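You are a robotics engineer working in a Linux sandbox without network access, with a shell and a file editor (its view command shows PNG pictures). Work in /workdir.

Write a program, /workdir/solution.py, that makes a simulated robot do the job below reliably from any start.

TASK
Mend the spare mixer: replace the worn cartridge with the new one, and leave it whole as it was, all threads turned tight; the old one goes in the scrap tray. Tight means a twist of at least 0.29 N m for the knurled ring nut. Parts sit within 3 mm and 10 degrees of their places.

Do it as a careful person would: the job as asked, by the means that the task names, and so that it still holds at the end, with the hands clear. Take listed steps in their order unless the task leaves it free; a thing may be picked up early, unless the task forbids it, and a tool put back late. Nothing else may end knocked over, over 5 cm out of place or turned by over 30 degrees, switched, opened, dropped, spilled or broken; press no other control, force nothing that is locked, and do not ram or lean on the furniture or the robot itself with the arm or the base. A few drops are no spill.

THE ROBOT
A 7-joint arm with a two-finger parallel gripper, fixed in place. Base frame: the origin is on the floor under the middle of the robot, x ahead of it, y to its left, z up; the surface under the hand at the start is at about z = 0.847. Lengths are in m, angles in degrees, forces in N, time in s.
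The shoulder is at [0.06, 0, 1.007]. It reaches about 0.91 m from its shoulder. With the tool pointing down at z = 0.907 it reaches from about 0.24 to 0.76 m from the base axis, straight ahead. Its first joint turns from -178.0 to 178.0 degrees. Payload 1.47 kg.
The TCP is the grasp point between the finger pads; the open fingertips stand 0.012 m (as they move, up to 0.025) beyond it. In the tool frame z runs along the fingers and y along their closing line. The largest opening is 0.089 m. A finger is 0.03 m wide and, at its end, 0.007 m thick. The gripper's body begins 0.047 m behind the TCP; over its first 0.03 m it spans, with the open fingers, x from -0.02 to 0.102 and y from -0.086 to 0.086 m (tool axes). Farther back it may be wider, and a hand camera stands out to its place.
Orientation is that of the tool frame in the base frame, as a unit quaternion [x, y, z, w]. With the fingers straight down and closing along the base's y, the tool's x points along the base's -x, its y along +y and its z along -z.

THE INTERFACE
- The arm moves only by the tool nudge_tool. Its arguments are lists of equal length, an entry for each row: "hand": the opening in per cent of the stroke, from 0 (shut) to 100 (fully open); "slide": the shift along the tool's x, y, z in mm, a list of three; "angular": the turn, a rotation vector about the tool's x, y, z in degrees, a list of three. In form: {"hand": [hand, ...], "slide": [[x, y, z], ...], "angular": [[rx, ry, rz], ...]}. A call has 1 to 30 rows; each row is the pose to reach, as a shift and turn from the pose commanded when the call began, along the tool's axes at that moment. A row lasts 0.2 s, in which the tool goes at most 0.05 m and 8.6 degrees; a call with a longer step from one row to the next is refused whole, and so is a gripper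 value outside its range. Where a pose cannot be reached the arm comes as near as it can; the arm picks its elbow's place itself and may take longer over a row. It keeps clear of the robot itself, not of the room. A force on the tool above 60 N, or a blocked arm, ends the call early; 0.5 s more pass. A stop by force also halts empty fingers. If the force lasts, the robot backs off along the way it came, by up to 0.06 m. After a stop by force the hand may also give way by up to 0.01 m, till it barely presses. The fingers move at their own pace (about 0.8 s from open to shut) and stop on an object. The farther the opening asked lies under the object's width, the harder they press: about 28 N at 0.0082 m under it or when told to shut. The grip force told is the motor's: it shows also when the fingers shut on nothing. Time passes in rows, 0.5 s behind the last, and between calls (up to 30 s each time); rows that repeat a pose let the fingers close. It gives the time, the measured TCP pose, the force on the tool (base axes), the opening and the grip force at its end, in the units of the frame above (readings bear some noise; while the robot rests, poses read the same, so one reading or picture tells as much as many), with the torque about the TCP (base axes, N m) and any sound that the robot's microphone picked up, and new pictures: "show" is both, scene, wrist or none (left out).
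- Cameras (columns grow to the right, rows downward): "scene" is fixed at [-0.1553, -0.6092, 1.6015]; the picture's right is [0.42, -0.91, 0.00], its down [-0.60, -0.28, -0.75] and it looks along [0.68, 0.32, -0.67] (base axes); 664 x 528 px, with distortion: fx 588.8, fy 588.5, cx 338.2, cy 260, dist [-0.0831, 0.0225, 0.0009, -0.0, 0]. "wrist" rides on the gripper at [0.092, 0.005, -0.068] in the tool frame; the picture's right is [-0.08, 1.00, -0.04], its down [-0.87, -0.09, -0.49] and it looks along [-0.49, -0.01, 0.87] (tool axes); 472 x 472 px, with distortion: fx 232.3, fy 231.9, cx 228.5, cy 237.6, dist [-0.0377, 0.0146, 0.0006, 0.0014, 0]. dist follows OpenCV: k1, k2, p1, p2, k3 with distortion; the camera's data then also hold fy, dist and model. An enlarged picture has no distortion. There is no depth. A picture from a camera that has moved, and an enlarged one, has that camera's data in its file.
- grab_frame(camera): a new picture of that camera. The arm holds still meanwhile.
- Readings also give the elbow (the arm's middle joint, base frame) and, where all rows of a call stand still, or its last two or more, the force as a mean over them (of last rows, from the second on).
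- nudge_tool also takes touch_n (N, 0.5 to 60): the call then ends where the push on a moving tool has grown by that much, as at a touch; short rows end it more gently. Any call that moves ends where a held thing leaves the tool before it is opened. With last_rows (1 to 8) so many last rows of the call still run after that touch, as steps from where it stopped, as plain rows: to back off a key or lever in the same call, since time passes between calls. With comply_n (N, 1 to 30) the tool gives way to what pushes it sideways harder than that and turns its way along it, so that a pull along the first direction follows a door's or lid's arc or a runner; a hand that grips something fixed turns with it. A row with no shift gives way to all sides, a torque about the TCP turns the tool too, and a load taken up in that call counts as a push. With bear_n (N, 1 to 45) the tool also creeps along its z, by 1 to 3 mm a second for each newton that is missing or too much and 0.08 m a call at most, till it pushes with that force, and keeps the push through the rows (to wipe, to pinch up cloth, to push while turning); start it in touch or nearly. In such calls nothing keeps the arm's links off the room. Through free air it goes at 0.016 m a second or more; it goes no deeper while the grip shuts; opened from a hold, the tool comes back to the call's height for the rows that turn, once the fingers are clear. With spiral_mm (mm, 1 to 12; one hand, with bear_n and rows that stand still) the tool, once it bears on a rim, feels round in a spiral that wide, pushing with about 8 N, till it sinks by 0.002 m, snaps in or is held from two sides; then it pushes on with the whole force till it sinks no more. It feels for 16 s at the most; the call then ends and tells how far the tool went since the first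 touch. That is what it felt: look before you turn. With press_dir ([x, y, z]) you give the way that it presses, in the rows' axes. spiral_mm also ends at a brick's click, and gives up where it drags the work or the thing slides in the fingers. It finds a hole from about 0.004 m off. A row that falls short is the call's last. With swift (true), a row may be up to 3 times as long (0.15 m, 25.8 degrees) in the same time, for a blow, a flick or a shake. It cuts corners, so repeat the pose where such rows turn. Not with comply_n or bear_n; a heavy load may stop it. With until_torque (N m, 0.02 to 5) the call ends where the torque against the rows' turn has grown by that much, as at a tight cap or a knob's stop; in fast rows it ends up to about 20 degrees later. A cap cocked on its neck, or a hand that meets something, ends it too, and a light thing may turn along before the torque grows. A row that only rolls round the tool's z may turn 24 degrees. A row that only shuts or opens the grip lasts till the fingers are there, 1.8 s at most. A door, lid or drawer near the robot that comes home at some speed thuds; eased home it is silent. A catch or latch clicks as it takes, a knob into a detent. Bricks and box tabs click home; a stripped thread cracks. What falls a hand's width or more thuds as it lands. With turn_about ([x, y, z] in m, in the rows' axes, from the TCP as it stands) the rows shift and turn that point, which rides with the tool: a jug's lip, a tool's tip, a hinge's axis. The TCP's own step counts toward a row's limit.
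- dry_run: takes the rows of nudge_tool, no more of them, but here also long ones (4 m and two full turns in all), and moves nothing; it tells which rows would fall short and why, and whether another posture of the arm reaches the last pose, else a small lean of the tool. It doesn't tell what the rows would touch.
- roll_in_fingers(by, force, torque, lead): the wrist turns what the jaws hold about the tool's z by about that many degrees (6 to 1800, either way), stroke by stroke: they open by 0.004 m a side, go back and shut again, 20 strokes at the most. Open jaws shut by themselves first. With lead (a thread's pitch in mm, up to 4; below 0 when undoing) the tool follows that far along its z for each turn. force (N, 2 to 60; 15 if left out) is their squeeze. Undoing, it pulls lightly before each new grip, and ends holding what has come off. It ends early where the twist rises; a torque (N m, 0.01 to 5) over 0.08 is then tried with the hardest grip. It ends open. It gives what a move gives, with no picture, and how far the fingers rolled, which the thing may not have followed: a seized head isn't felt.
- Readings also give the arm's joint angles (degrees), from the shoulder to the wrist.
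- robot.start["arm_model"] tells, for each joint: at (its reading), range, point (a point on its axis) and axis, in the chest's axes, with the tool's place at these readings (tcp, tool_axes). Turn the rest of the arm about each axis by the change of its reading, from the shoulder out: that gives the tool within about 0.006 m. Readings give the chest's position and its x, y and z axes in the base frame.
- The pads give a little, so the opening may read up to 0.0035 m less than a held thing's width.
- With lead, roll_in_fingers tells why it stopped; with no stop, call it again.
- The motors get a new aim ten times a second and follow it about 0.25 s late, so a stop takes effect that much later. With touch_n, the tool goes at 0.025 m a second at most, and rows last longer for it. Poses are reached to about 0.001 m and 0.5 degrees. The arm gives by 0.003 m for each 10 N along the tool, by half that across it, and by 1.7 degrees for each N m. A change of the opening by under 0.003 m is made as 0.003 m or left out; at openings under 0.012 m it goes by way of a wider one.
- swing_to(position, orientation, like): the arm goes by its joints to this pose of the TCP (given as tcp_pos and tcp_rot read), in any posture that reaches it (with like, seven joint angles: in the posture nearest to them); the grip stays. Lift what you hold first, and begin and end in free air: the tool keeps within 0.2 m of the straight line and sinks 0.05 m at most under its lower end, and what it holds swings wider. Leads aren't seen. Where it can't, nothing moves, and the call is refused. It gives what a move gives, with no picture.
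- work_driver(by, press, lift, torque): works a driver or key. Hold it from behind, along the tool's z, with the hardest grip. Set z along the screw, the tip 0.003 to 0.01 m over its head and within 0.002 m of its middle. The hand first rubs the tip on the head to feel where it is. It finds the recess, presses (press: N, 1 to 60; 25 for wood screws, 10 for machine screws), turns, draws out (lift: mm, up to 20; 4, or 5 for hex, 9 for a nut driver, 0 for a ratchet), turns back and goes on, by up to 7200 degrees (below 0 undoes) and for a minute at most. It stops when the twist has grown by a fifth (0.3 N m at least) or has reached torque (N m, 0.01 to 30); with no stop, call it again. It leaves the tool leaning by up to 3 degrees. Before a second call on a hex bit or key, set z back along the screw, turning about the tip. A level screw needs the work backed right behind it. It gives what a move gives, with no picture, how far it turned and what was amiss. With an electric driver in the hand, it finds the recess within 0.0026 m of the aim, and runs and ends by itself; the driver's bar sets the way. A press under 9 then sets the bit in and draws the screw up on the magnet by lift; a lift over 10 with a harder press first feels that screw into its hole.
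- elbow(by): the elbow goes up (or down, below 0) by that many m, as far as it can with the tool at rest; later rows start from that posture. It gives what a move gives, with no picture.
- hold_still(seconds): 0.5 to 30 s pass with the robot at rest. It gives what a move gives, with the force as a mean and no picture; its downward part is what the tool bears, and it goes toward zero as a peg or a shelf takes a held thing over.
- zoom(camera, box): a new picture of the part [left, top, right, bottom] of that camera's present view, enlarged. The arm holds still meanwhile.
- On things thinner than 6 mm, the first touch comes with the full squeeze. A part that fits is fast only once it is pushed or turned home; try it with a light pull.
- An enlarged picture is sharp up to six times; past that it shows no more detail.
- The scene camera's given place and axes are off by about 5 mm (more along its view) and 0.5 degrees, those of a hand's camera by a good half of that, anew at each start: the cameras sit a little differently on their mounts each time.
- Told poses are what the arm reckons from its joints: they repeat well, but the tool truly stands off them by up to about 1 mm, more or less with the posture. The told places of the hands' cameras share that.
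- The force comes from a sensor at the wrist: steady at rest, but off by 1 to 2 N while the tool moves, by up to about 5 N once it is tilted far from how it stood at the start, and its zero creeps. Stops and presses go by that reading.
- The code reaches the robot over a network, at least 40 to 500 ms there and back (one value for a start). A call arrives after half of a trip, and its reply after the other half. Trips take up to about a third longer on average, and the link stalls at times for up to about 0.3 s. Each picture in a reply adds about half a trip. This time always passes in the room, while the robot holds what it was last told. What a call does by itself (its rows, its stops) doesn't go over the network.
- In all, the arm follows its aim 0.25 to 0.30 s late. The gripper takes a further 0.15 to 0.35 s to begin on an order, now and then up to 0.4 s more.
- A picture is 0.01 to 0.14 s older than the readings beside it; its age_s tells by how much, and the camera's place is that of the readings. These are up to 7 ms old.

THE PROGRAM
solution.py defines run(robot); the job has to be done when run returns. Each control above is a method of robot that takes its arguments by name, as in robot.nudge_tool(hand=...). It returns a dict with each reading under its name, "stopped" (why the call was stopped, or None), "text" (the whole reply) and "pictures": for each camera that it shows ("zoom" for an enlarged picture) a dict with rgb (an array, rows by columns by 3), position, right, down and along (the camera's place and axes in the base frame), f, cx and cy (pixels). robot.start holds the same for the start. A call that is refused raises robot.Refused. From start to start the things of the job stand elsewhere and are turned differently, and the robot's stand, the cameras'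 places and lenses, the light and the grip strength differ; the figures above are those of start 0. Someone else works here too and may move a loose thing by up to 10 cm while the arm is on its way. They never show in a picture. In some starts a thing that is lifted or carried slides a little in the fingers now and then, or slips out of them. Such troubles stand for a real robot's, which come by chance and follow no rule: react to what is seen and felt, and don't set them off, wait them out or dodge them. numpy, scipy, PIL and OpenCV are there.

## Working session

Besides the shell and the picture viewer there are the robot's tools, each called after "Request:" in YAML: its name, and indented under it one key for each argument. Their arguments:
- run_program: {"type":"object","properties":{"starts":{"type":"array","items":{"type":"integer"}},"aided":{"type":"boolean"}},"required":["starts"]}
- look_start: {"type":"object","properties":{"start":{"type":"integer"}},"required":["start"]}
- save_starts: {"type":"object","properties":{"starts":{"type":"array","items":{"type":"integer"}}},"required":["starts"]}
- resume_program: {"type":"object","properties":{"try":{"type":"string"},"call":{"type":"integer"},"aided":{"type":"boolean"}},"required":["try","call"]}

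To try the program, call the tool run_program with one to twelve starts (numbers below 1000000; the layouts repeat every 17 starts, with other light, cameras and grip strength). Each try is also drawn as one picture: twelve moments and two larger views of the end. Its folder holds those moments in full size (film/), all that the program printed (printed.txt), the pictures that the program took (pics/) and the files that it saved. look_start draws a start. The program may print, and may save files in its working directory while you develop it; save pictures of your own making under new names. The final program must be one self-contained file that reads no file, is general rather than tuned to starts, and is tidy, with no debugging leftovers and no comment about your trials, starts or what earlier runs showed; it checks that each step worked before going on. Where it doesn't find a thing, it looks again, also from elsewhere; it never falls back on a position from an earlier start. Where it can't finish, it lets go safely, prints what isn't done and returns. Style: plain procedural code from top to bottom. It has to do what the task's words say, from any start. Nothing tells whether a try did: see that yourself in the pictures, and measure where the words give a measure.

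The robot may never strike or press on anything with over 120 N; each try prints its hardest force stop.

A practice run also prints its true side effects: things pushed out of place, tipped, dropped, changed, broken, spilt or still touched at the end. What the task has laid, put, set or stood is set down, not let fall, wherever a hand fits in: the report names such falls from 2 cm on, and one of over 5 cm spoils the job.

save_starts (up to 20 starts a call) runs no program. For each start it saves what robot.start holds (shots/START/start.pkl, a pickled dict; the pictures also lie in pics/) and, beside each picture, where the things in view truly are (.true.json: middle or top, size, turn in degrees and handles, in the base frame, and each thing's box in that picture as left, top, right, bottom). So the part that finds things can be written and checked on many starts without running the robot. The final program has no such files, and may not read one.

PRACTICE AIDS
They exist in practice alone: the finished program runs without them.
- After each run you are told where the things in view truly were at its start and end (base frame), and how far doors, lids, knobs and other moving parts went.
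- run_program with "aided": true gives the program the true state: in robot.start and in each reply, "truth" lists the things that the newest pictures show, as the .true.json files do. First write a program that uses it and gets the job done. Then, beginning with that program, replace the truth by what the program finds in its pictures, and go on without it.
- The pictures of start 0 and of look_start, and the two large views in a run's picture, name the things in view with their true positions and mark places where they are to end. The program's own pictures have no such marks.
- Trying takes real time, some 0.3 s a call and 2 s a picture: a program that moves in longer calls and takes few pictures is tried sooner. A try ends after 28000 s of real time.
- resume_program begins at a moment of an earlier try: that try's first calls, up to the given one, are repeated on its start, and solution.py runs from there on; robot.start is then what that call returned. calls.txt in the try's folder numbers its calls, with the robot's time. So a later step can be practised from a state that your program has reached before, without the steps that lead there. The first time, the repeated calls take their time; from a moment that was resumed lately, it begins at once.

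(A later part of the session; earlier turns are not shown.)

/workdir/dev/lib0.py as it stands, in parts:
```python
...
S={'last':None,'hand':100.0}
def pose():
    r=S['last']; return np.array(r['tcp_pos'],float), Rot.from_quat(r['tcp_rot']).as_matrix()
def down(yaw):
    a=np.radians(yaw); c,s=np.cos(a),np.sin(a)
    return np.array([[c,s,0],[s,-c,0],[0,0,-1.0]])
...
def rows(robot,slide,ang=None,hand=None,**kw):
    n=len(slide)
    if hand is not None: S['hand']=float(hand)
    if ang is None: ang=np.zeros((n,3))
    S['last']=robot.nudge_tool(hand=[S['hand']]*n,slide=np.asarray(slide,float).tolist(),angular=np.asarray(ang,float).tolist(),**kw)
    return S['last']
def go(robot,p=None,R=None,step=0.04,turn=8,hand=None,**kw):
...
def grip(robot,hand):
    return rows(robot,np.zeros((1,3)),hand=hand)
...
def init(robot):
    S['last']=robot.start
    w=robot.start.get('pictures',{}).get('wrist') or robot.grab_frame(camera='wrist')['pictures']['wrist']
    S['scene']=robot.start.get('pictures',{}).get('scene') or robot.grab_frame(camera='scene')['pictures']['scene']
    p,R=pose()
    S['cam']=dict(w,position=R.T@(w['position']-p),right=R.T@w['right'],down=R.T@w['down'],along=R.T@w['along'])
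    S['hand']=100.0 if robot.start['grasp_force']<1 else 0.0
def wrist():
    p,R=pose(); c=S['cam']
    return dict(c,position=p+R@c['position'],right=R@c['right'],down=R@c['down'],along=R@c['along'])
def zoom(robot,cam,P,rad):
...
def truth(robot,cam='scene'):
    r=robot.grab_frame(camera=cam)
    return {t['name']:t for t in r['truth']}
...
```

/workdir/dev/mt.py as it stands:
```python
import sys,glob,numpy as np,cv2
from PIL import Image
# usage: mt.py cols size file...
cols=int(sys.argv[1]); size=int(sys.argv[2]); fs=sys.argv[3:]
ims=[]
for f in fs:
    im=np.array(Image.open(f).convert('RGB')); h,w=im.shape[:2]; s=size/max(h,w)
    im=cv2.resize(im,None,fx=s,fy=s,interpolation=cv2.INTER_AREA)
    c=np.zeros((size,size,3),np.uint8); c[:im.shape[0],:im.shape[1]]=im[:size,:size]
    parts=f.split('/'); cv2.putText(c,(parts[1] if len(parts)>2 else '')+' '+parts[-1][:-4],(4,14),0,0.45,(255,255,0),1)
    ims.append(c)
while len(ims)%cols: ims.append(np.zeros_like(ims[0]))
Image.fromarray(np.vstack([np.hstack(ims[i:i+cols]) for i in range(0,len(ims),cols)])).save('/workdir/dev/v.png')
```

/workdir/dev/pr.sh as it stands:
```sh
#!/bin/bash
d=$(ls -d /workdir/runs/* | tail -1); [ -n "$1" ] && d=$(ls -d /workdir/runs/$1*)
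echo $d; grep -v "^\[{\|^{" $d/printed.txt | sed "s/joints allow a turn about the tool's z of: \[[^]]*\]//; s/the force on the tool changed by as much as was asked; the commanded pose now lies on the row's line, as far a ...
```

Request:
resume_program:
  try: "003_start0"
  call: 54
  aided: true

```text
start 0: the program ran to its end; ended at 163 s after 75 calls; force stops 0; side effects: the hand isn't clear of mixer worn; picture: runs/004_start0/film.png
truly, at the start (base frame, m): new cartridge middle [0.296, -0.338, 0.879], turned 178.0 degrees; chrome shroud middle [0.491, -0.304, 0.953], turned -134.0 degrees; mixer lever middle [0.471, -0.284, 0.989], turned -134.0 degrees; scrap tray top [0.362, -0.493, 0.852], turned -146.0 degrees; mini conditioner middle [0.305, -0.184, 0.894], turned -132.0 degrees; plaster box middle [0.648, -0.164, 0.908], turned 58.0 degrees
truly, at the end (base frame, m): new cartridge middle [0.296, -0.338, 0.879], turned 178.0 degrees; knurled ring nut middle [0.491, -0.304, 0.956], turned -6.0 degrees; chrome shroud middle [0.545, -0.092, 0.862], turned -134.0 degrees; mixer lever middle [0.503, -0.158, 0.865], turned -134.0 degrees; worn cartridge middle [0.491, -0.303, 0.96], turned -134.0 degrees; scrap tray top [0.362, -0.493, 0.852], turned -146.0 degrees; plaster box middle [0.648, -0.164, 0.908], turned 58.0 degrees; mini conditioner middle [0.305, -0.184, 0.894], turned -132.0 degrees; scrap tray middle [0.362, -0.493, 0.86], turned -146.0 degrees; leaflet middle [0.667, -0.565, 0.99], turned -116.0 degrees; bath salt box middle [0.155, -0.419, 0.899], turned 26.0 degrees
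q7 91.1  mean force: [0.24, -0.08, -0.01] | joints allow a turn about the tool's z of: [80.0, -270.0]
turn           t148.9 p[0.4914, -0.3034, 0.9763] yaw-67.8 tilt0.1,-0.1 F[0.2, -0.2, -0.1] M[-0.03, 0.02, -0.01] gap0.0407 g27.9 q7 31.5  joints allow a turn about the tool's z of: [140.0, -210.0]
  adj          t150.1 p[0.4919, -0.3034, 0.9769] yaw-68.0 tilt0.1,-0.1 F[0.3, -0.1, -0.1] M[0.0, 0.04, 0.0] gap0.0407 g28.1 q7 31.7  mean force: [0.19, -0.14, -0.14] | joints allow a turn about the tool's z of: [140.0, -210.0]
turn           t151.5 p[0.4916, -0.3038, 0.9772] yaw-7.9 tilt0.1,-0.1 F[0.1, 0.0, -0.5] M[0.01, 0.01, 0.0] gap0.0407 g27.7 q7 -27.9  joints allow a turn about the tool's z of: [200.0, -150.0]
  adj          t152.8 p[0.4916, -0.3036, 0.9771] yaw-8.0 tilt-0.0,-0.1 F[0.2, 0.1, -0.5] M[0.0, 0.03, 0.0] gap0.0407 g27.4 q7 -27.8  mean force: [0.23, 0.09, -0.56] | joints allow a turn about the tool's z of: [200.0, -150.0]
turn           t154.2 p[0.4916, -0.3038, 0.9779] yaw52.4 tilt0.1,-0.2 F[0.3, 0.2, -0.7] M[-0.02, 0.04, 0.0] gap0.0407 g28.1 q7 -87.6  joints allow a turn about the tool's z of: [260.0, -90.0]
  adj          t155.4 p[0.4914, -0.3035, 0.9788] yaw52.2 tilt0.2,-0.1 F[0.3, 0.3, -0.7] M[-0.02, 0.03, 0.0] gap0.0407 g27.8 q7 -87.4  mean force: [0.44, 0.15, -0.75] | joints allow a turn about the tool's z of: [260.0, -90.0]
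turn           t156.8 p[0.4919, -0.303, 0.9783] yaw112.2 tilt0.1,-0.3 F[0.3, 0.2, -0.8] M[-0.01, 0.04, 0.0] gap0.0407 g27.8 q7 -146.5  joints allow a turn about the tool's z of: [320.0, -30.0]
  adj          t158.1 p[0.4919, -0.303, 0.979] yaw112.2 tilt0.1,-0.3 F[0.1, 0.3, -0.6] M[-0.03, 0.02, 0.0] gap0.0407 g28.0 q7 -146.5  mean force: [0.13, 0.11, -0.62] | joints allow a turn about the tool's z of: [320.0, -30.0]
      {'name': 'knurled ring nut', 'centre': [0.492, -0.304, 0.959], 'size': [0.04, 0.04, 0.021], 'yaw': -6.0, 'tilt': 0, 'foot_top_z': [0.949, 0.97]}
      {'name': 'worn cartridge', 'centre': [0.491, -0.303, 0.96], 'size': [0.025, 0.029, 0.064], 'yaw': -134.0, 'tilt': 1, 'foot_top_z': [0.928, 0.992]}
open           t159.6 p[0.4919, -0.303, 0.979] yaw112.2 tilt0.1,-0.3 F[0.2, 0.2, 0.0] M[-0.03, 0.02, 0.0] gap0.0532 g0.1 q7 -146.5  mean force: [0.14, 0.13, -0.28] | joints allow a turn about the tool's z of: [320.0, -30.0]
back           t163.2 p[0.4914, -0.3032, 0.9789] yaw172.0 tilt-0.2,-0.1 F[0.3, 0.0, -0.2] M[0.01, 0.05, 0.0] gap0.0532 g0.0 q7 150.6  joints allow a turn about the tool's z of: [20.0, -330.0]
```

```bash
cd /workdir && dev/pr.sh 004 150 | grep -v adj | cut -c1-150 | head -50; python3 dev/mt.py 4 400 runs/004_start0/pics/*zoom.png
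```

```text
/workdir/runs/004_start0
over           t68.4 p[0.4922, -0.3028, 1.0004] yaw165.9 tilt0.1,0.1 F[0.1, 0.0, 0.1] M[0.01, 0.02, 0.0] gap0.0889 g0.1 q7 156.2  
at             t69.8 p[0.4904, -0.3039, 0.9664] yaw166.0 tilt0.1,0.1 F[0.2, -0.1, 0.0] M[0.02, 0.02, 0.0] gap0.0889 g0.0 q7 155.5  
at             t70.6 p[0.4919, -0.3029, 0.9678] yaw166.1 tilt0.2,0.1 F[0.2, -0.2, 0.0] M[0.03, 0.03, 0.0] gap0.0889 g0.1 q7 155.6  
grip           t72.8 p[0.4914, -0.3031, 0.9674] yaw166.1 tilt-0.1,-0.1 F[0.6, -1.4, -0.1] M[0.24, 0.14, -0.04] gap0.0407 g27.4 q7 155.7  mean force: [
still          t74.0 p[0.4914, -0.3031, 0.9674] yaw166.1 tilt-0.1,-0.1 F[-0.4, -0.3, 0.0] M[-0.01, 0.07, -0.03] gap0.0407 g27.4 q7 155.7  mean force: 
creep          t75.0 p[0.4914, -0.3031, 0.9674] yaw167.0 tilt-0.1,0.0 F[0.6, 0.4, -0.1] M[0.08, -0.13, 0.02] gap0.0407 g27.4 q7 154.8  
creep          t76.0 p[0.4914, -0.3031, 0.9674] yaw168.1 tilt-0.1,0.0 F[-0.4, -0.3, 0.2] M[-0.02, 0.17, -0.04] gap0.0407 g27.7 q7 153.8  
creep          t77.0 p[0.4914, -0.3031, 0.9674] yaw168.9 tilt-0.1,0.0 F[-0.7, 0.3, 1.1] M[0.43, 0.05, -0.03] gap0.0407 g27.6 q7 152.9  
creep          t78.0 p[0.4913, -0.3032, 0.9674] yaw169.9 tilt-0.1,0.0 F[0.5, 0.3, -0.2] M[-0.12, 0.17, 0.03] gap0.0407 g27.6 q7 151.9  
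creep          t79.1 p[0.4914, -0.3032, 0.9675] yaw171.1 tilt-0.1,0.0 F[-0.8, 0.0, 0.7] M[0.2, 0.02, -0.03] gap0.0407 g27.6 q7 150.7  
creep          t80.1 p[0.4914, -0.3032, 0.9675] yaw172.0 tilt-0.1,0.0 F[-0.3, -0.4, -0.1] M[0.03, 0.01, -0.04] gap0.0407 g28.0 q7 149.8  
turn           t81.5 p[0.4915, -0.3035, 0.9677] yaw-127.9 tilt-0.1,-0.1 F[-1.8, 1.3, 1.7] M[-0.02, -0.11, 0.03] gap0.0407 g27.0 q7 90.5  
turn           t84.4 p[0.4921, -0.304, 0.9681] yaw-67.8 tilt0.0,-0.2 F[1.5, -0.8, -1.7] M[-0.14, 0.45, 0.01] gap0.0407 g27.7 q7 31.2  
turn           t87.1 p[0.4923, -0.3037, 0.9683] yaw-7.7 tilt0.1,-0.0 F[0.4, 0.3, -1.8] M[0.03, 0.01, -0.01] gap0.0407 g27.7 q7 -28.4  
turn           t89.7 p[0.492, -0.3031, 0.9683] yaw52.3 tilt0.1,0.1 F[0.0, 0.1, -2.0] M[0.03, 0.03, 0.0] gap0.0407 g27.8 q7 -87.8  
turn           t92.4 p[0.4916, -0.3031, 0.9685] yaw112.0 tilt-0.1,0.1 F[-0.4, 0.2, -2.1] M[0.01, 0.01, 0.01] gap0.0407 g27.7 q7 -146.8  
      {'name': 'knurled ring nut', 'centre': [0.491, -0.304, 0.954], 'size': [0.04, 0.04, 0.021], 'yaw': 174.0, 'tilt': 0, 'foot_top_z': [0.943, 0.964
      {'name': 'worn cartridge', 'centre': [0.491, -0.303, 0.96], 'size': [0.025, 0.029, 0.064], 'yaw': -134.0, 'tilt': 1, 'foot_top_z': [0.928, 0.992
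open           t95.2 p[0.4919, -0.3032, 0.9704] yaw111.9 tilt-0.1,0.1 F[0.0, 0.0, -0.2] M[0.02, 0.01, -0.01] gap0.0532 g0.1 q7 -146.7  mean force: [-0
back           t98.8 p[0.4916, -0.3036, 0.9705] yaw171.6 tilt0.1,-0.2 F[0.3, -0.1, 0.1] M[0.02, 0.05, 0.0] gap0.0532 g0.0 q7 150.4  
grip           t100.0 p[0.4918, -0.3033, 0.9701] yaw172.1 tilt0.1,-0.2 F[0.1, -0.1, 0.1] M[0.01, 0.02, -0.02] gap0.0403 g28.2 q7 150.1  mean force: [0
still          t101.2 p[0.4918, -0.3033, 0.9701] yaw172.1 tilt0.1,-0.2 F[0.2, -0.1, 0.1] M[0.02, 0.03, -0.01] gap0.0403 g27.8 q7 150.1  mean force: [0
turn           t102.7 p[0.4918, -0.3032, 0.9704] yaw-127.9 tilt0.2,-0.2 F[-0.8, -0.2, -0.1] M[0.11, -0.17, -0.01] gap0.0403 g28.1 q7 90.7  
turn           t105.3 p[0.4916, -0.3032, 0.9706] yaw-67.7 tilt0.1,-0.1 F[-1.1, -0.1, -0.1] M[0.26, -0.45, -0.01] gap0.0403 g27.7 q7 31.1  
turn           t108.0 p[0.4916, -0.3033, 0.9709] yaw-8.0 tilt0.0,0.1 F[-1.1, -0.7, -2.0] M[0.21, -0.29, -0.04] gap0.0403 g28.5 q7 -28.1  
turn           t110.7 p[0.4916, -0.3035, 0.9711] yaw52.2 tilt-0.2,0.1 F[0.0, -0.5, -1.8] M[0.08, 0.03, 0.01] gap0.0403 g28.1 q7 -87.6  
turn           t113.3 p[0.4917, -0.3035, 0.9713] yaw112.0 tilt-0.2,-0.1 F[0.3, 0.2, -2.3] M[-0.04, 0.03, -0.02] gap0.0403 g27.9 q7 -146.7  
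      {'name': 'knurled ring nut', 'centre': [0.491, -0.304, 0.955], 'size': [0.04, 0.04, 0.021], 'yaw': 114.0, 'tilt': 0, 'foot_top_z': [0.944, 0.965
      {'name': 'worn cartridge', 'centre': [0.491, -0.303, 0.96], 'size': [0.025, 0.029, 0.064], 'yaw': -134.0, 'tilt': 1, 'foot_top_z': [0.928, 0.992
open           t116.2 p[0.4918, -0.3034, 0.9725] yaw112.0 tilt-0.2,-0.1 F[0.3, 0.0, -0.1] M[0.0, 0.04, 0.0] gap0.0536 g0.0 q7 -146.7  mean force: [0.1
back           t120.0 p[0.4914, -0.3031, 0.9728] yaw172.1 tilt-0.1,0.0 F[0.3, 0.0, -0.1] M[0.01, 0.05, 0.01] gap0.0536 g0.0 q7 150.2  
grip           t121.7 p[0.4917, -0.3033, 0.9728] yaw171.9 tilt-0.2,-0.1 F[0.0, -0.2, -0.1] M[0.02, 0.01, 0.01] gap0.0407 g27.4 q7 150.4  mean force: [
still          t123.0 p[0.4917, -0.3033, 0.9728] yaw172.0 tilt-0.2,-0.1 F[0.0, 0.0, -0.1] M[0.01, 0.0, 0.01] gap0.0407 g26.8 q7 150.4  mean force: [0.
turn           t124.4 p[0.4917, -0.3034, 0.9732] yaw-127.9 tilt-0.0,-0.3 F[0.2, 0.1, 0.1] M[-0.01, 0.05, -0.05] gap0.0407 g27.5 q7 90.9  
turn           t127.0 p[0.4917, -0.3034, 0.9734] yaw-67.6 tilt0.2,-0.1 F[-0.2, -0.3, -0.1] M[0.02, -0.01, 0.01] gap0.0407 g27.9 q7 31.2  
turn           t129.7 p[0.4917, -0.3034, 0.9737] yaw-8.0 tilt0.0,0.1 F[0.0, 0.1, -2.9] M[-0.02, 0.0, 0.02] gap0.0407 g27.7 q7 -28.0  
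turn           t132.3 p[0.4916, -0.3033, 0.9738] yaw52.0 tilt-0.1,0.1 F[0.0, 0.0, -2.7] M[0.03, -0.01, 0.01] gap0.0407 g27.4 q7 -87.4  
turn           t135.0 p[0.4919, -0.3035, 0.9743] yaw112.2 tilt0.1,0.1 F[-0.1, 0.1, -0.6] M[0.03, 0.07, 0.0] gap0.0407 g27.7 q7 -146.8  
      {'name': 'knurled ring nut', 'centre': [0.492, -0.304, 0.957], 'size': [0.04, 0.04, 0.021], 'yaw': 54.0, 'tilt': 0, 'foot_top_z': [0.947, 0.968]
      {'name': 'worn cartridge', 'centre': [0.491, -0.303, 0.96], 'size': [0.025, 0.029, 0.064], 'yaw': -134.0, 'tilt': 1, 'foot_top_z': [0.928, 0.992
open           t137.7 p[0.4919, -0.3035, 0.9754] yaw112.0 tilt0.0,0.0 F[0.2, 0.0, -0.2] M[0.02, 0.04, 0.0] gap0.0532 g0.0 q7 -146.7  mean force: [0.18
back           t141.5 p[0.4916, -0.3035, 0.9753] yaw172.1 tilt-0.1,-0.1 F[0.1, 0.1, -0.2] M[-0.01, 0.02, 0.0] gap0.0532 g0.0 q7 150.3  
grip           t143.6 p[0.4917, -0.3033, 0.9755] yaw172.1 tilt-0.1,-0.2 F[0.2, 0.1, -0.1] M[0.0, 0.03, 0.0] gap0.0407 g27.7 q7 150.4  mean force: [0.1
still          t144.8 p[0.4917, -0.3033, 0.9755] yaw172.1 tilt-0.1,-0.2 F[0.3, 0.0, 0.1] M[0.0, 0.05, 0.0] gap0.0407 g27.4 q7 150.4  mean force: [0.15
turn           t146.2 p[0.4918, -0.3035, 0.9755] yaw-127.8 tilt0.1,-0.2 F[0.0, 0.0, 0.1] M[0.02, 0.03, -0.01] gap0.0407 g28.0 q7 90.9  
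turn           t148.9 p[0.4914, -0.3034, 0.9763] yaw-67.8 tilt0.1,-0.1 F[0.2, -0.2, -0.1] M[-0.03, 0.02, -0.01] gap0.0407 g27.9 q7 31.5  
turn           t151.5 p[0.4916, -0.3038, 0.9772] yaw-7.9 tilt0.1,-0.1 F[0.1, 0.0, -0.5] M[0.01, 0.01, 0.0] gap0.0407 g27.7 q7 -27.9  
turn           t154.2 p[0.4916, -0.3038, 0.9779] yaw52.4 tilt0.1,-0.2 F[0.3, 0.2, -0.7] M[-0.02, 0.04, 0.0] gap0.0407 g28.1 q7 -87.6  
turn           t156.8 p[0.4919, -0.303, 0.9783] yaw112.2 tilt0.1,-0.3 F[0.3, 0.2, -0.8] M[-0.01, 0.04, 0.0] gap0.0407 g27.8 q7 -146.5  
```

```bash
cd /workdir && tail -1 runs/004_start0/calls.txt; cat >> dev/lib0.py <<'E'
def tr(robot,names=('knurled ring nut','worn cartridge','new cartridge'),cam='wrist'):
    T=truth(robot,cam)
    for n in names:
        if n in T: print('     ',n,T[n]['centre'],T[n]['yaw'],T[n]['tilt'],T[n]['foot_top_z'])
def fine(robot,p,R=None,**kw):
    go(robot,p,R,**kw)
    for i in range(3):
        if np.linalg.norm(pose()[0]-p)<0.0004: break
        go(robot,pose()[0]+0.6*(p-pose()[0]),R)
def log(tag,r=None):
    r=r or S['last']
    R=Rot.from_quat(r['tcp_rot']).as_matrix()
    extra=[l for l in r['text'].split('\n') if l.split(':')[0] not in ('t','tcp_pos','tcp_rot','force','moment','finger_gap','grasp_force','joint angles','elbow','chest position','chest axes','mean force') and not l.startswith('joints allow')]
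    F=r.get('mean force',r['force'])
    print(f"{tag:8s} p{np.round(np.array(r['tcp_pos'])*1000,1).tolist()} y{np.degrees(np.arctan2(R[1,0],R[0,0])):.1f} F{np.round(F,1).tolist()} Mz{r['moment'][2]} gap{r['finger_gap']*1000:.1f} g{r['grasp_force']:.0f}",' | '.join(extra))
E
cat > dev/e3.py <<'E'
def run(robot):
    init(robot); S['hand']=60
    ax=np.array([0.4916,-0.3034]); table=0.847
    go(robot,[*ax,0.972],down(-100)); go(robot,[*ax,0.972],down(-44)); log('at')
    grip(robot,0); log('grip')
    go(robot,[*ax,1.035],step=0.008); log('up')
    zoom(robot,'scene',[*ax,0.97],0.05)
    zoom(robot,'wrist',pose()[0]-[0,0,0.015],0.04)
    spot=[0.45,-0.05]
    go(robot,[*spot,1.035]); go(robot,[*spot,table+0.035]); go(robot,[*spot,table+0.015],step=0.002,touch_n=3); log('touch')
    grip(robot,60); go(robot,[*spot,1.035]); go(robot,[*ax,1.02]); 
    zoom(robot,'wrist',[*ax,0.965],0.04)
    grip(robot,40)
    fine(robot,np.array([*ax,0.985]),down(-44),step=0.01); log('at')
    grip(robot,0); log('grip')
    zoom(robot,'wrist',[*ax,0.965],0.04)
    zoom(robot,'scene',[*ax,0.97],0.05)
    for i in range(10):
        rows(robot,[[0,0,-1.5],[0,0,-3]]); log('pull')
    go(robot,[*ax,1.05],step=0.008); log('up')
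    zoom(robot,'wrist',pose()[0]-[0,0,0.025],0.04)
    zoom(robot,'scene',[*ax,0.97],0.05)
    tray=[0.362,-0.493]
    go(robot,[*tray,1.05]); go(robot,[*tray,table+0.08]); go(robot,[*tray,table+0.04],step=0.002,touch_n=3); log('touch')
    grip(robot,100); go(robot,[*tray,1.05],show='wrist'); tr(robot)
    go(robot,[*ax,1.0],down(-44))
    zoom(robot,'wrist',[*ax,0.945],0.03)
    go(robot,[*ax,1.0],down(-44+160))
    zoom(robot,'wrist',[*ax,0.945],0.03)
    c=wrist()['position']-pose()[0]
    go(robot,[*(ax-c[:2]),1.0])
    zoom(robot,'wrist',[*ax,0.945],0.03)
    go(robot,[*ax,1.05],down(-44))
    cc=np.array([0.296,-0.340])
    go(robot,[*cc,1.05],down(178+90))
    go(robot,[*cc,0.94],show='wrist')
    zoom(robot,'wrist',[*cc,0.88],0.04)
E
cat dev/lib0.py dev/e3.py > solution.py
```

```text
129 163.2 s nudge_tool
```

Request:
resume_program:
  try: "004_start0"
  call: 129
  aided: true

```text
start 0: the program ran to its end; ended at 231 s after 52 calls; force stops 0; side effects: none; picture: runs/005_start0/film.png
truly, at the start (base frame, m): new cartridge middle [0.296, -0.338, 0.879], turned 178.0 degrees; chrome shroud middle [0.491, -0.304, 0.953], turned -134.0 degrees; mixer lever middle [0.471, -0.284, 0.989], turned -134.0 degrees; scrap tray top [0.362, -0.493, 0.852], turned -146.0 degrees; mini conditioner middle [0.305, -0.184, 0.894], turned -132.0 degrees; plaster box middle [0.648, -0.164, 0.908], turned 58.0 degrees
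truly, at the end (base frame, m): new cartridge middle [0.296, -0.338, 0.879], turned 178.0 degrees; knurled ring nut middle [0.451, -0.05, 0.858], turned -6.0 degrees; mixer lever middle [0.503, -0.158, 0.865], turned -134.0 degrees; worn cartridge middle [0.361, -0.493, 0.883], turned -135.0 degrees; scrap tray top [0.362, -0.493, 0.852], turned -146.0 degrees; mini conditioner middle [0.305, -0.184, 0.894], turned -132.0 degrees; bath salt box middle [0.155, -0.419, 0.899], turned 26.0 degrees; scrap tray middle [0.362, -0.493, 0.86], turned -146.0 degrees; plaster box middle [0.648, -0.164, 0.908], turned 58.0 degrees; leaflet middle [0.667, -0.565, 0.99], turned -116.0 degrees
at       p[491.3, -304.0, 972.3] y-44.0 F[0.0, -0.1, -0.1] Mz0.01 gap53.2 g0 
grip     p[491.5, -303.9, 972.4] y-44.2 F[0.2, 0.0, -0.1] Mz0.0 gap40.7 g28 
up       p[491.5, -303.0, 1034.5] y-44.2 F[0.3, -0.2, -0.8] Mz0.0 gap40.7 g27 
touch    p[450.7, -50.3, 874.4] y-44.2 F[0.1, 0.0, 0.5] Mz-0.01 gap40.7 g28 stopped in row 6: the force on the tool changed by as much as was asked; the commanded pose now lies on the row's line, as far along as the tool got
at       p[490.8, -303.5, 985.3] y-44.0 F[0.1, -0.1, -0.4] Mz0.0 gap35.3 g0 
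grip     p[491.7, -303.2, 985.3] y-44.0 F[0.0, -0.1, -0.0] Mz-0.03 gap17.9 g28 
pull     p[491.7, -303.2, 985.3] y-44.0 F[1.2, -0.9, -6.5] Mz-0.01 gap17.9 g27 
pull     p[491.7, -303.2, 985.3] y-44.0 F[2.0, -1.4, -13.9] Mz0.01 gap17.9 g27 
pull     p[491.6, -303.1, 985.6] y-44.0 F[2.8, -1.9, -19.5] Mz0.02 gap17.9 g28 
pull     p[491.2, -303.1, 987.4] y-44.0 F[2.7, -2.0, -20.8] Mz0.01 gap17.9 g27 
pull     p[491.1, -302.9, 990.4] y-44.0 F[3.2, -2.3, -20.8] Mz0.0 gap17.9 g28 
pull     p[491.0, -303.2, 1005.7] y-44.0 F[0.2, 1.2, -11.2] Mz0.0 gap17.9 g28 
pull     p[491.0, -303.2, 1005.7] y-44.0 F[1.8, -0.6, -15.4] Mz0.0 gap17.9 g28 
pull     p[491.0, -303.0, 1006.0] y-44.0 F[2.9, -1.2, -19.3] Mz-0.01 gap17.9 g28 
pull     p[491.2, -303.5, 1012.0] y-44.0 F[0.1, -0.2, -0.3] Mz0.01 gap17.9 g28 
pull     p[491.3, -303.8, 1014.7] y-44.0 F[0.3, 0.1, -0.2] Mz0.0 gap17.9 g28 
up       p[491.5, -302.9, 1050.3] y-44.0 F[0.3, 0.0, -0.5] Mz0.02 gap17.9 g28 
touch    p[362.3, -493.4, 908.8] y-44.0 F[0.3, 0.0, 0.4] Mz0.0 gap17.9 g28 stopped in row 12: the force on the tool changed by as much as was asked; the commanded pose now lies on the row's line, as far along as the tool got
      knurled ring nut [0.451, -0.05, 0.858] -6.0 0 [0.847, 0.869]
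      worn cartridge [0.361, -0.493, 0.883] -135.0 0 [0.852, 0.915]
      new cartridge [0.296, -0.338, 0.879] 178.0 0 [0.847, 0.911]
```

```bash
cd /workdir && python3 dev/mt.py 4 450 runs/005_start0/pics/*zoom.png
```

```text
(no output)
```

View /workdir/dev/v.png

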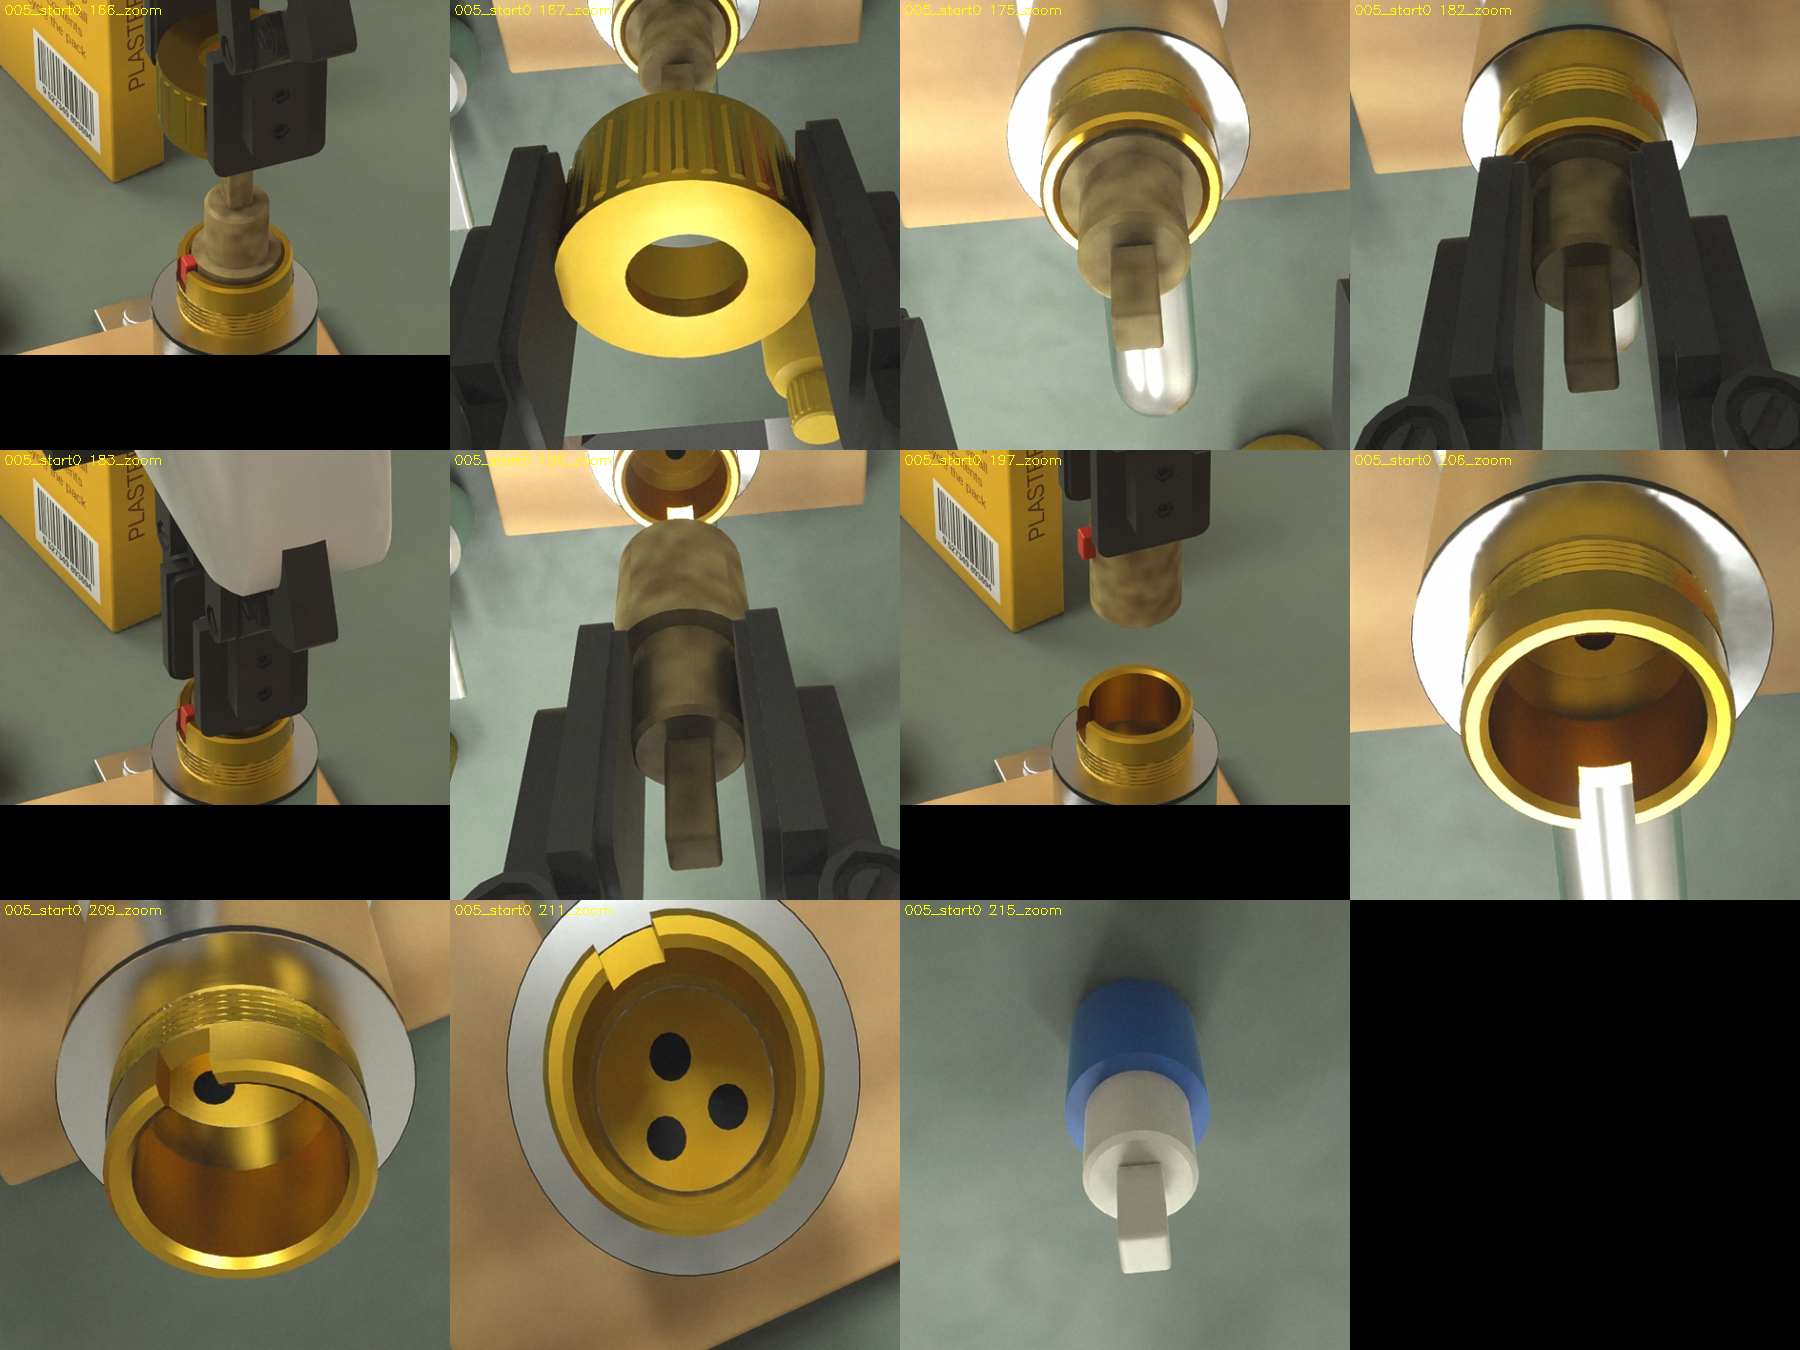

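```bash
cd /workdir && tail -1 runs/005_start0/calls.txt; cat > dev/e4.py <<'E'
def run(robot):
    init(robot)
    ax=np.array([0.4916,-0.3033]); table=0.847
    cc=np.array([0.296,-0.340])
    grip(robot,45)
    fine(robot,np.array([*cc,0.9045]),down(178+90),step=0.01); log('at')
    grip(robot,0); log('grip')
    go(robot,[*cc,1.05]); go(robot,[*ax,1.05],down(-44)); 
    fine(robot,np.array([*ax,1.022]),down(-44),step=0.01); log('over'); tr(robot,['new cartridge'])
    zoom(robot,'wrist',[*ax,0.97],0.04)
    go(robot,[*ax,0.98],step=0.002,touch_n=6); log('touch')
    for i in range(14):
        rows(robot,[[0,0,1.5],[0,0,3]]); log('push')
        if S['last']['force'][2]>40: break
    tr(robot,['new cartridge'])
    f=S['last']['force'][2]; rows(robot,[[0,0,-0.3*f]]*3); log('relax')
    grip(robot,60); log('open')
    go(robot,[*ax,1.035],down(-44)); tr(robot,['new cartridge'])
    zoom(robot,'wrist',[*ax,0.96],0.04)
    spot=[0.4507,-0.0503]
    go(robot,[*spot,1.035]); fine(robot,np.array([*spot,0.8744]),down(-44)); log('at nut')
    grip(robot,0); log('grip')
    go(robot,[*spot,1.035]); go(robot,[*ax,1.035],down(-44)); fine(robot,np.array([*ax,1.0]),down(-44),step=0.01); log('over')
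    go(robot,[*ax,0.96],step=0.002,touch_n=5); log('touch'); tr(robot,['knurled ring nut'])
    S['last']=robot.roll_in_fingers(by=1500,force=20,torque=0.35,lead=1.5); log('roll'); tr(robot,['knurled ring nut'])
    print(S['last']['text'])
    zoom(robot,'wrist',[*ax,0.96],0.04)
E
cat dev/lib0.py dev/e4.py > solution.py
```

```text
181 230.6 s zoom
```

Request:
resume_program:
  try: "005_start0"
  call: 181
  aided: true

```text
start 0: the program ran to its end; ended at 354 s after 51 calls; force stops 0; side effects: the hand isn't clear of mixer cartridge; picture: runs/006_start0/film.png
truly, at the start (base frame, m): new cartridge middle [0.296, -0.338, 0.879], turned 178.0 degrees; chrome shroud middle [0.491, -0.304, 0.953], turned -134.0 degrees; mixer lever middle [0.471, -0.284, 0.989], turned -134.0 degrees; scrap tray top [0.362, -0.493, 0.852], turned -146.0 degrees; mini conditioner middle [0.305, -0.184, 0.894], turned -132.0 degrees; plaster box middle [0.648, -0.164, 0.908], turned 58.0 degrees
truly, at the end (base frame, m): new cartridge middle [0.491, -0.303, 0.96], turned -134.0 degrees; knurled ring nut middle [0.491, -0.304, 0.952], turned 25.0 degrees; chrome shroud middle [0.545, -0.092, 0.862], turned -134.0 degrees; mixer lever middle [0.503, -0.158, 0.865], turned -134.0 degrees; worn cartridge middle [0.361, -0.493, 0.883], turned -135.0 degrees; scrap tray top [0.362, -0.493, 0.852], turned -146.0 degrees; plaster box middle [0.648, -0.164, 0.908], turned 58.0 degrees; mini conditioner middle [0.305, -0.184, 0.894], turned -132.0 degrees; scrap tray middle [0.362, -0.493, 0.86], turned -146.0 degrees; leaflet middle [0.667, -0.565, 0.99], turned -116.0 degrees; bath salt box middle [0.155, -0.419, 0.899], turned 26.0 degrees
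7, 1009.4] y-43.9 F[1.5, 1.0, 2.8] Mz0.0 gap17.9 g28 
push     p[492.3, -303.8, 1009.4] y-43.9 F[-1.0, 1.6, 7.3] Mz0.01 gap17.9 g28 
push     p[492.2, -303.8, 1007.8] y-43.9 F[-1.4, 2.3, 9.4] Mz0.01 gap17.9 g28 
push     p[492.0, -303.8, 1006.3] y-44.1 F[-1.5, 1.5, 11.6] Mz0.0 gap17.9 g28 
push     p[492.0, -303.9, 1004.6] y-44.1 F[-2.9, 2.8, 13.4] Mz0.01 gap17.9 g28 
push     p[492.2, -304.1, 1001.2] y-43.9 F[-2.9, 3.2, 12.8] Mz0.0 gap17.9 g28 
push     p[492.1, -303.9, 998.4] y-44.1 F[-3.0, 3.4, 13.4] Mz0.01 gap17.9 g27 
push     p[492.1, -304.1, 995.2] y-44.1 F[-2.8, 3.0, 13.0] Mz0.01 gap17.9 g27 
push     p[492.2, -304.0, 992.2] y-44.1 F[-2.8, 3.0, 13.2] Mz0.01 gap17.9 g28 
push     p[492.1, -304.1, 988.9] y-44.1 F[-3.3, 3.4, 13.4] Mz0.01 gap17.9 g28 
push     p[492.2, -303.9, 985.5] y-44.1 F[-3.6, 3.6, 13.4] Mz0.02 gap17.9 g28 
push     p[492.1, -303.8, 985.4] y-44.1 F[-3.5, 2.7, 16.2] Mz0.02 gap17.9 g28 
push     p[492.1, -303.8, 985.4] y-44.1 F[-5.1, 4.0, 20.7] Mz0.01 gap17.9 g29 
push     p[492.1, -303.9, 985.4] y-44.1 F[-6.6, 5.1, 25.0] Mz-0.04 gap17.9 g28 
      new cartridge [0.491, -0.303, 0.96] -134.0 0 [0.928, 0.992]
relax    p[492.1, -303.9, 985.4] y-44.1 F[-1.2, 2.3, 14.3] Mz-0.04 gap17.9 g29 
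open     p[492.1, -303.8, 985.3] y-44.1 F[0.6, -0.1, 0.2] Mz0.0 gap52.8 g0 
      new cartridge [0.491, -0.303, 0.96] -134.0 0 [0.928, 0.992]
at nut   p[451.0, -50.5, 874.5] y-44.0 F[0.3, 0.0, -0.1] Mz0.0 gap52.8 g0 
grip     p[451.0, -50.6, 874.6] y-44.0 F[0.4, 0.0, -0.1] Mz0.0 gap40.7 g28 
over     p[490.9, -303.2, 999.9] y-44.1 F[0.3, -0.2, -0.5] Mz0.01 gap40.7 g28 
touch    p[491.9, -303.9, 972.4] y-44.1 F[0.1, -0.2, 0.3] Mz-0.02 gap40.7 g28 stopped in row 17: the force on the tool changed by as much as was asked; the commanded pose now lies on the row's line, as far along as the tool got
      knurled ring nut [0.491, -0.304, 0.956] -6.0 0 [0.945, 0.967]
roll     p[491.8, -303.3, 968.0] y166.1 F[0.5, -0.0, 0.2] Mz0.0 gap61.2 g0 fingers rolled: 1050.0 | strokes: 7
      knurled ring nut [0.491, -0.304, 0.952] 25.0 0 [0.941, 0.962]
t: 353.9
tcp_pos: [0.4918, -0.3033, 0.968]
tcp_rot: [0.121, 0.993, -0.006, 0.002]
force: [0.5, 0.0, 0.2]
mean force: [0.53, -0.05, 0.18]
moment: [0.01, 0.09, 0.0]
finger_gap: 0.0612
grasp_force: 0.0
joint angles: [-6.4, 12.3, -31.2, 103.7, 6.5, 65.4, 154.2]
elbow: [0.1629, -0.0389, 1.284]
chest position: [-0.0, -0.0, 1.007]
chest axes: [[1.0, 0.0, 0.0], [0.0, 1.0, 0.0], [0.0, 0.0, 1.0]]
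fingers rolled: 1050.0
strokes: 7
```

```bash
cd /workdir && dev/pr.sh 006 | head -8; tail -3 runs/006_start0/calls.txt; cat > dev/e5.py <<'E'
def run(robot):
    init(robot); S['hand']=60
    ax=np.array([0.4916,-0.3033]); table=0.847
    go(robot,[*ax,0.967],down(-44)); fine(robot,np.array([*ax,0.967]),down(110)); log('at')
    grip(robot,0); log('grip')
    for i in range(40):
        rows(robot,np.zeros((4,3)),[[0,0,4],[0,0,7],[0,0,7],[0,0,7]]); log('turn')
        if abs(S['last']['moment'][2])>0.1: tr(robot,['knurled ring nut'])
        if abs(S['last']['moment'][2])>0.9: break
    tr(robot,['knurled ring nut'])
E
cat dev/lib0.py dev/e5.py > solution.py
```

```text
/workdir/runs/006_start0
at       p[295.9, -340.2, 904.7] y-91.9 F[0.5, 0.2, 0.1] Mz0.01 gap39.5 g0 
grip     p[295.9, -340.3, 904.7] y-91.9 F[0.4, 0.1, 0.2] Mz0.01 gap17.9 g27 
over     p[491.3, -302.7, 1021.8] y-43.8 F[0.3, 0.4, 0.0] Mz0.0 gap17.9 g28 
      new cartridge [0.49, -0.302, 0.996] -134.0 0 [0.964, 1.028]
touch    p[492.4, -303.7, 1009.4] y-43.9 F[1.4, -0.7, -1.1] Mz-0.01 gap17.9 g28 stopped in row 10: TOUCH
push     p[492.2, -303.7, 1009.4] y-43.9 F[1.5, 1.0, 2.8] Mz0.0 gap17.9 g28 
push     p[492.3, -303.8, 1009.4] y-43.9 F[-1.0, 1.6, 7.3] Mz0.01 gap17.9 g28 
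230 353.9 s roll_in_fingers
231 354.1 s grab_frame
232 354.2 s zoom
```

Request:
resume_program:
  try: "006_start0"
  call: 232
  aided: true

```text
start 0: the program ran to its end; ended at 426 s after 63 calls; force stops 0; side effects: mixer nut is still touched; picture: runs/007_start0/film.png
truly, at the start (base frame, m): new cartridge middle [0.296, -0.338, 0.879], turned 178.0 degrees; chrome shroud middle [0.491, -0.304, 0.953], turned -134.0 degrees; mixer lever middle [0.471, -0.284, 0.989], turned -134.0 degrees; scrap tray top [0.362, -0.493, 0.852], turned -146.0 degrees; mini conditioner middle [0.305, -0.184, 0.894], turned -132.0 degrees; plaster box middle [0.648, -0.164, 0.908], turned 58.0 degrees
truly, at the end (base frame, m): new cartridge middle [0.491, -0.303, 0.96], turned -135.0 degrees; knurled ring nut middle [0.491, -0.304, 0.951], turned -163.0 degrees; chrome shroud middle [0.545, -0.092, 0.862], turned -134.0 degrees; mixer lever middle [0.503, -0.158, 0.865], turned -134.0 degrees; worn cartridge middle [0.361, -0.493, 0.883], turned -135.0 degrees; scrap tray top [0.362, -0.493, 0.852], turned -146.0 degrees; plaster box middle [0.648, -0.164, 0.908], turned 58.0 degrees; mini conditioner middle [0.305, -0.184, 0.894], turned -132.0 degrees; scrap tray middle [0.362, -0.493, 0.86], turned -146.0 degrees; leaflet middle [0.667, -0.565, 0.99], turned -116.0 degrees; bath salt box middle [0.155, -0.419, 0.899], turned 26.0 degrees
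p[491.8, -303.4, 966.6] y-57.8 F[0.3, -0.4, 0.8] Mz0.08 gap40.7 g28 
turn     p[491.8, -303.4, 966.5] y-64.7 F[0.5, -0.5, 0.8] Mz0.13 gap40.7 g27 
      knurled ring nut [0.491, -0.304, 0.951] -151.0 0 [0.94, 0.961]
turn     p[491.8, -303.4, 966.5] y-71.3 F[0.5, -0.8, 0.2] Mz0.27 gap40.7 g27 
      knurled ring nut [0.491, -0.304, 0.951] -157.0 0 [0.94, 0.961]
turn     p[491.7, -303.3, 966.6] y-78.2 F[1.0, -2.3, 0.3] Mz0.52 gap40.7 g28 
      knurled ring nut [0.491, -0.304, 0.951] -159.0 0 [0.94, 0.961]
turn     p[491.4, -302.4, 966.6] y-85.1 F[0.8, -0.2, 0.5] Mz0.44 gap40.7 g28 
      knurled ring nut [0.491, -0.304, 0.951] -160.0 0 [0.94, 0.961]
turn     p[491.2, -304.4, 966.8] y-91.9 F[0.3, -2.6, 0.6] Mz0.24 gap40.3 g27 
      knurled ring nut [0.491, -0.304, 0.951] -160.0 0 [0.94, 0.961]
turn     p[491.9, -302.8, 966.8] y-99.0 F[-0.4, -0.0, 0.7] Mz0.5 gap40.7 g28 
      knurled ring nut [0.491, -0.304, 0.951] -160.0 0 [0.94, 0.961]
turn     p[491.9, -303.0, 966.9] y-106.0 F[0.7, 0.2, 0.4] Mz0.43 gap40.7 g28 
      knurled ring nut [0.491, -0.304, 0.951] -161.0 0 [0.94, 0.961]
turn     p[491.9, -303.3, 967.0] y-113.4 F[-0.1, 0.4, 0.8] Mz0.21 gap40.3 g27 
      knurled ring nut [0.491, -0.304, 0.951] -161.0 0 [0.94, 0.961]
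turn     p[491.0, -304.3, 967.0] y-119.9 F[0.2, -2.8, 0.7] Mz0.56 gap40.7 g28 
      knurled ring nut [0.491, -0.304, 0.951] -161.0 0 [0.94, 0.961]
turn     p[492.3, -302.6, 966.9] y-127.1 F[2.1, -0.8, 0.4] Mz0.54 gap41.0 g28 
      knurled ring nut [0.491, -0.304, 0.951] -161.0 0 [0.94, 0.961]
turn     p[492.0, -303.0, 967.1] y-134.2 F[1.7, 0.0, 0.9] Mz0.23 gap40.7 g28 
      knurled ring nut [0.491, -0.304, 0.951] -162.0 0 [0.94, 0.961]
turn     p[490.5, -304.2, 967.2] y-140.8 F[-0.5, -2.4, 0.6] Mz0.67 gap40.3 g27 
      knurled ring nut [0.491, -0.304, 0.951] -162.0 0 [0.94, 0.961]
turn     p[492.4, -303.0, 967.1] y-148.1 F[2.2, -1.2, 0.5] Mz0.32 gap40.7 g28 
      knurled ring nut [0.491, -0.304, 0.951] -162.0 0 [0.94, 0.961]
turn     p[491.9, -303.3, 967.2] y-155.2 F[1.1, -0.4, 0.6] Mz0.34 gap40.7 g28 
      knurled ring nut [0.491, -0.304, 0.951] -162.0 0 [0.94, 0.961]
turn     p[491.5, -303.3, 967.2] y-162.2 F[-1.6, -0.1, 1.2] Mz0.55 gap40.3 g27 
      knurled ring nut [0.491, -0.304, 0.951] -163.0 0 [0.94, 0.961]
turn     p[492.3, -303.3, 967.2] y-168.9 F[2.5, -1.3, 0.3] Mz0.46 gap40.7 g28 
      knurled ring nut [0.491, -0.304, 0.951] -163.0 0 [0.94, 0.961]
      knurled ring nut [0.491, -0.304, 0.951] -163.0 0 [0.94, 0.961]
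```

```bash
cd /workdir && dev/pr.sh 007 | head -30
```

```text
/workdir/runs/007_start0
at       p[491.7, -303.4, 967.3] y110.3 F[0.5, 0.0, 0.3] Mz0.0 gap53.2 g0 
grip     p[491.7, -303.5, 967.4] y110.3 F[0.3, 0.0, 0.6] Mz0.0 gap40.7 g28 
turn     p[491.7, -303.5, 967.4] y103.2 F[0.4, -0.1, 0.7] Mz-0.02 gap40.7 g28 
turn     p[491.7, -303.5, 967.4] y96.2 F[0.6, 0.0, 0.7] Mz-0.03 gap40.7 g28 
turn     p[491.7, -303.4, 967.3] y89.0 F[0.5, -0.1, 0.9] Mz-0.02 gap40.7 g28 
turn     p[491.7, -303.5, 967.3] y82.3 F[0.3, -0.3, 0.9] Mz0.04 gap40.7 g28 
turn     p[491.7, -303.5, 967.3] y75.3 F[0.6, 0.0, 0.9] Mz0.04 gap40.7 g27 
turn     p[491.7, -303.5, 967.2] y68.2 F[0.6, 0.3, 1.0] Mz0.03 gap40.7 g28 
turn     p[491.8, -303.5, 967.2] y61.0 F[0.2, -0.3, 1.0] Mz0.0 gap40.7 g28 
turn     p[491.8, -303.5, 967.1] y54.0 F[0.3, -0.3, 1.0] Mz0.05 gap40.7 g27 
turn     p[491.8, -303.5, 967.1] y47.3 F[0.6, 0.3, 0.9] Mz0.03 gap40.7 g28 
turn     p[491.8, -303.5, 967.1] y40.1 F[0.5, -0.3, 1.0] Mz-0.02 gap40.7 g28 
turn     p[491.8, -303.5, 967.1] y33.1 F[0.3, -0.4, 0.9] Mz0.03 gap40.7 g28 
turn     p[491.8, -303.5, 967.0] y26.0 F[0.7, -0.1, 0.9] Mz0.03 gap40.7 g28 
turn     p[491.8, -303.5, 967.0] y19.0 F[0.6, -0.1, 0.6] Mz-0.03 gap40.7 g28 
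turn     p[491.8, -303.5, 967.0] y12.2 F[0.4, -0.6, 0.4] Mz0.03 gap40.7 g28 
turn     p[491.8, -303.3, 966.8] y5.2 F[0.6, 0.0, 0.3] Mz-0.02 gap40.7 g27 
turn     p[491.8, -303.3, 966.8] y-2.1 F[0.6, 0.0, 0.6] Mz-0.04 gap40.7 g28 
turn     p[491.8, -303.3, 966.8] y-8.8 F[0.4, -0.3, 0.4] Mz0.02 gap40.7 g27 
turn     p[491.8, -303.4, 966.7] y-15.7 F[0.5, -0.2, 0.6] Mz0.02 gap40.7 g27 
turn     p[491.8, -303.4, 966.7] y-23.0 F[0.7, 0.1, 0.6] Mz0.01 gap40.7 g27 
turn     p[491.8, -303.4, 966.7] y-29.9 F[0.3, -0.4, 0.5] Mz-0.03 gap40.7 g28 
turn     p[491.8, -303.4, 966.7] y-36.8 F[0.4, -0.4, 0.8] Mz0.03 gap40.7 g27 
turn     p[491.8, -303.4, 966.6] y-43.7 F[0.7, -0.1, 0.7] Mz0.02 gap40.7 g28 
turn     p[491.8, -303.4, 966.6] y-50.7 F[0.3, -0.2, 0.8] Mz0.01 gap40.7 g27 
turn     p[491.8, -303.4, 966.6] y-57.8 F[0.3, -0.4, 0.8] Mz0.08 gap40.7 g28 
turn     p[491.8, -303.4, 966.5] y-64.7 F[0.5, -0.5, 0.8] Mz0.13 gap40.7 g27 
      knurled ring nut [0.491, -0.304, 0.951] -151.0 0 [0.94, 0.961]
turn     p[491.8, -303.4, 966.5] y-71.3 F[0.5, -0.8, 0.2] Mz0.27 gap40.7 g27 
```

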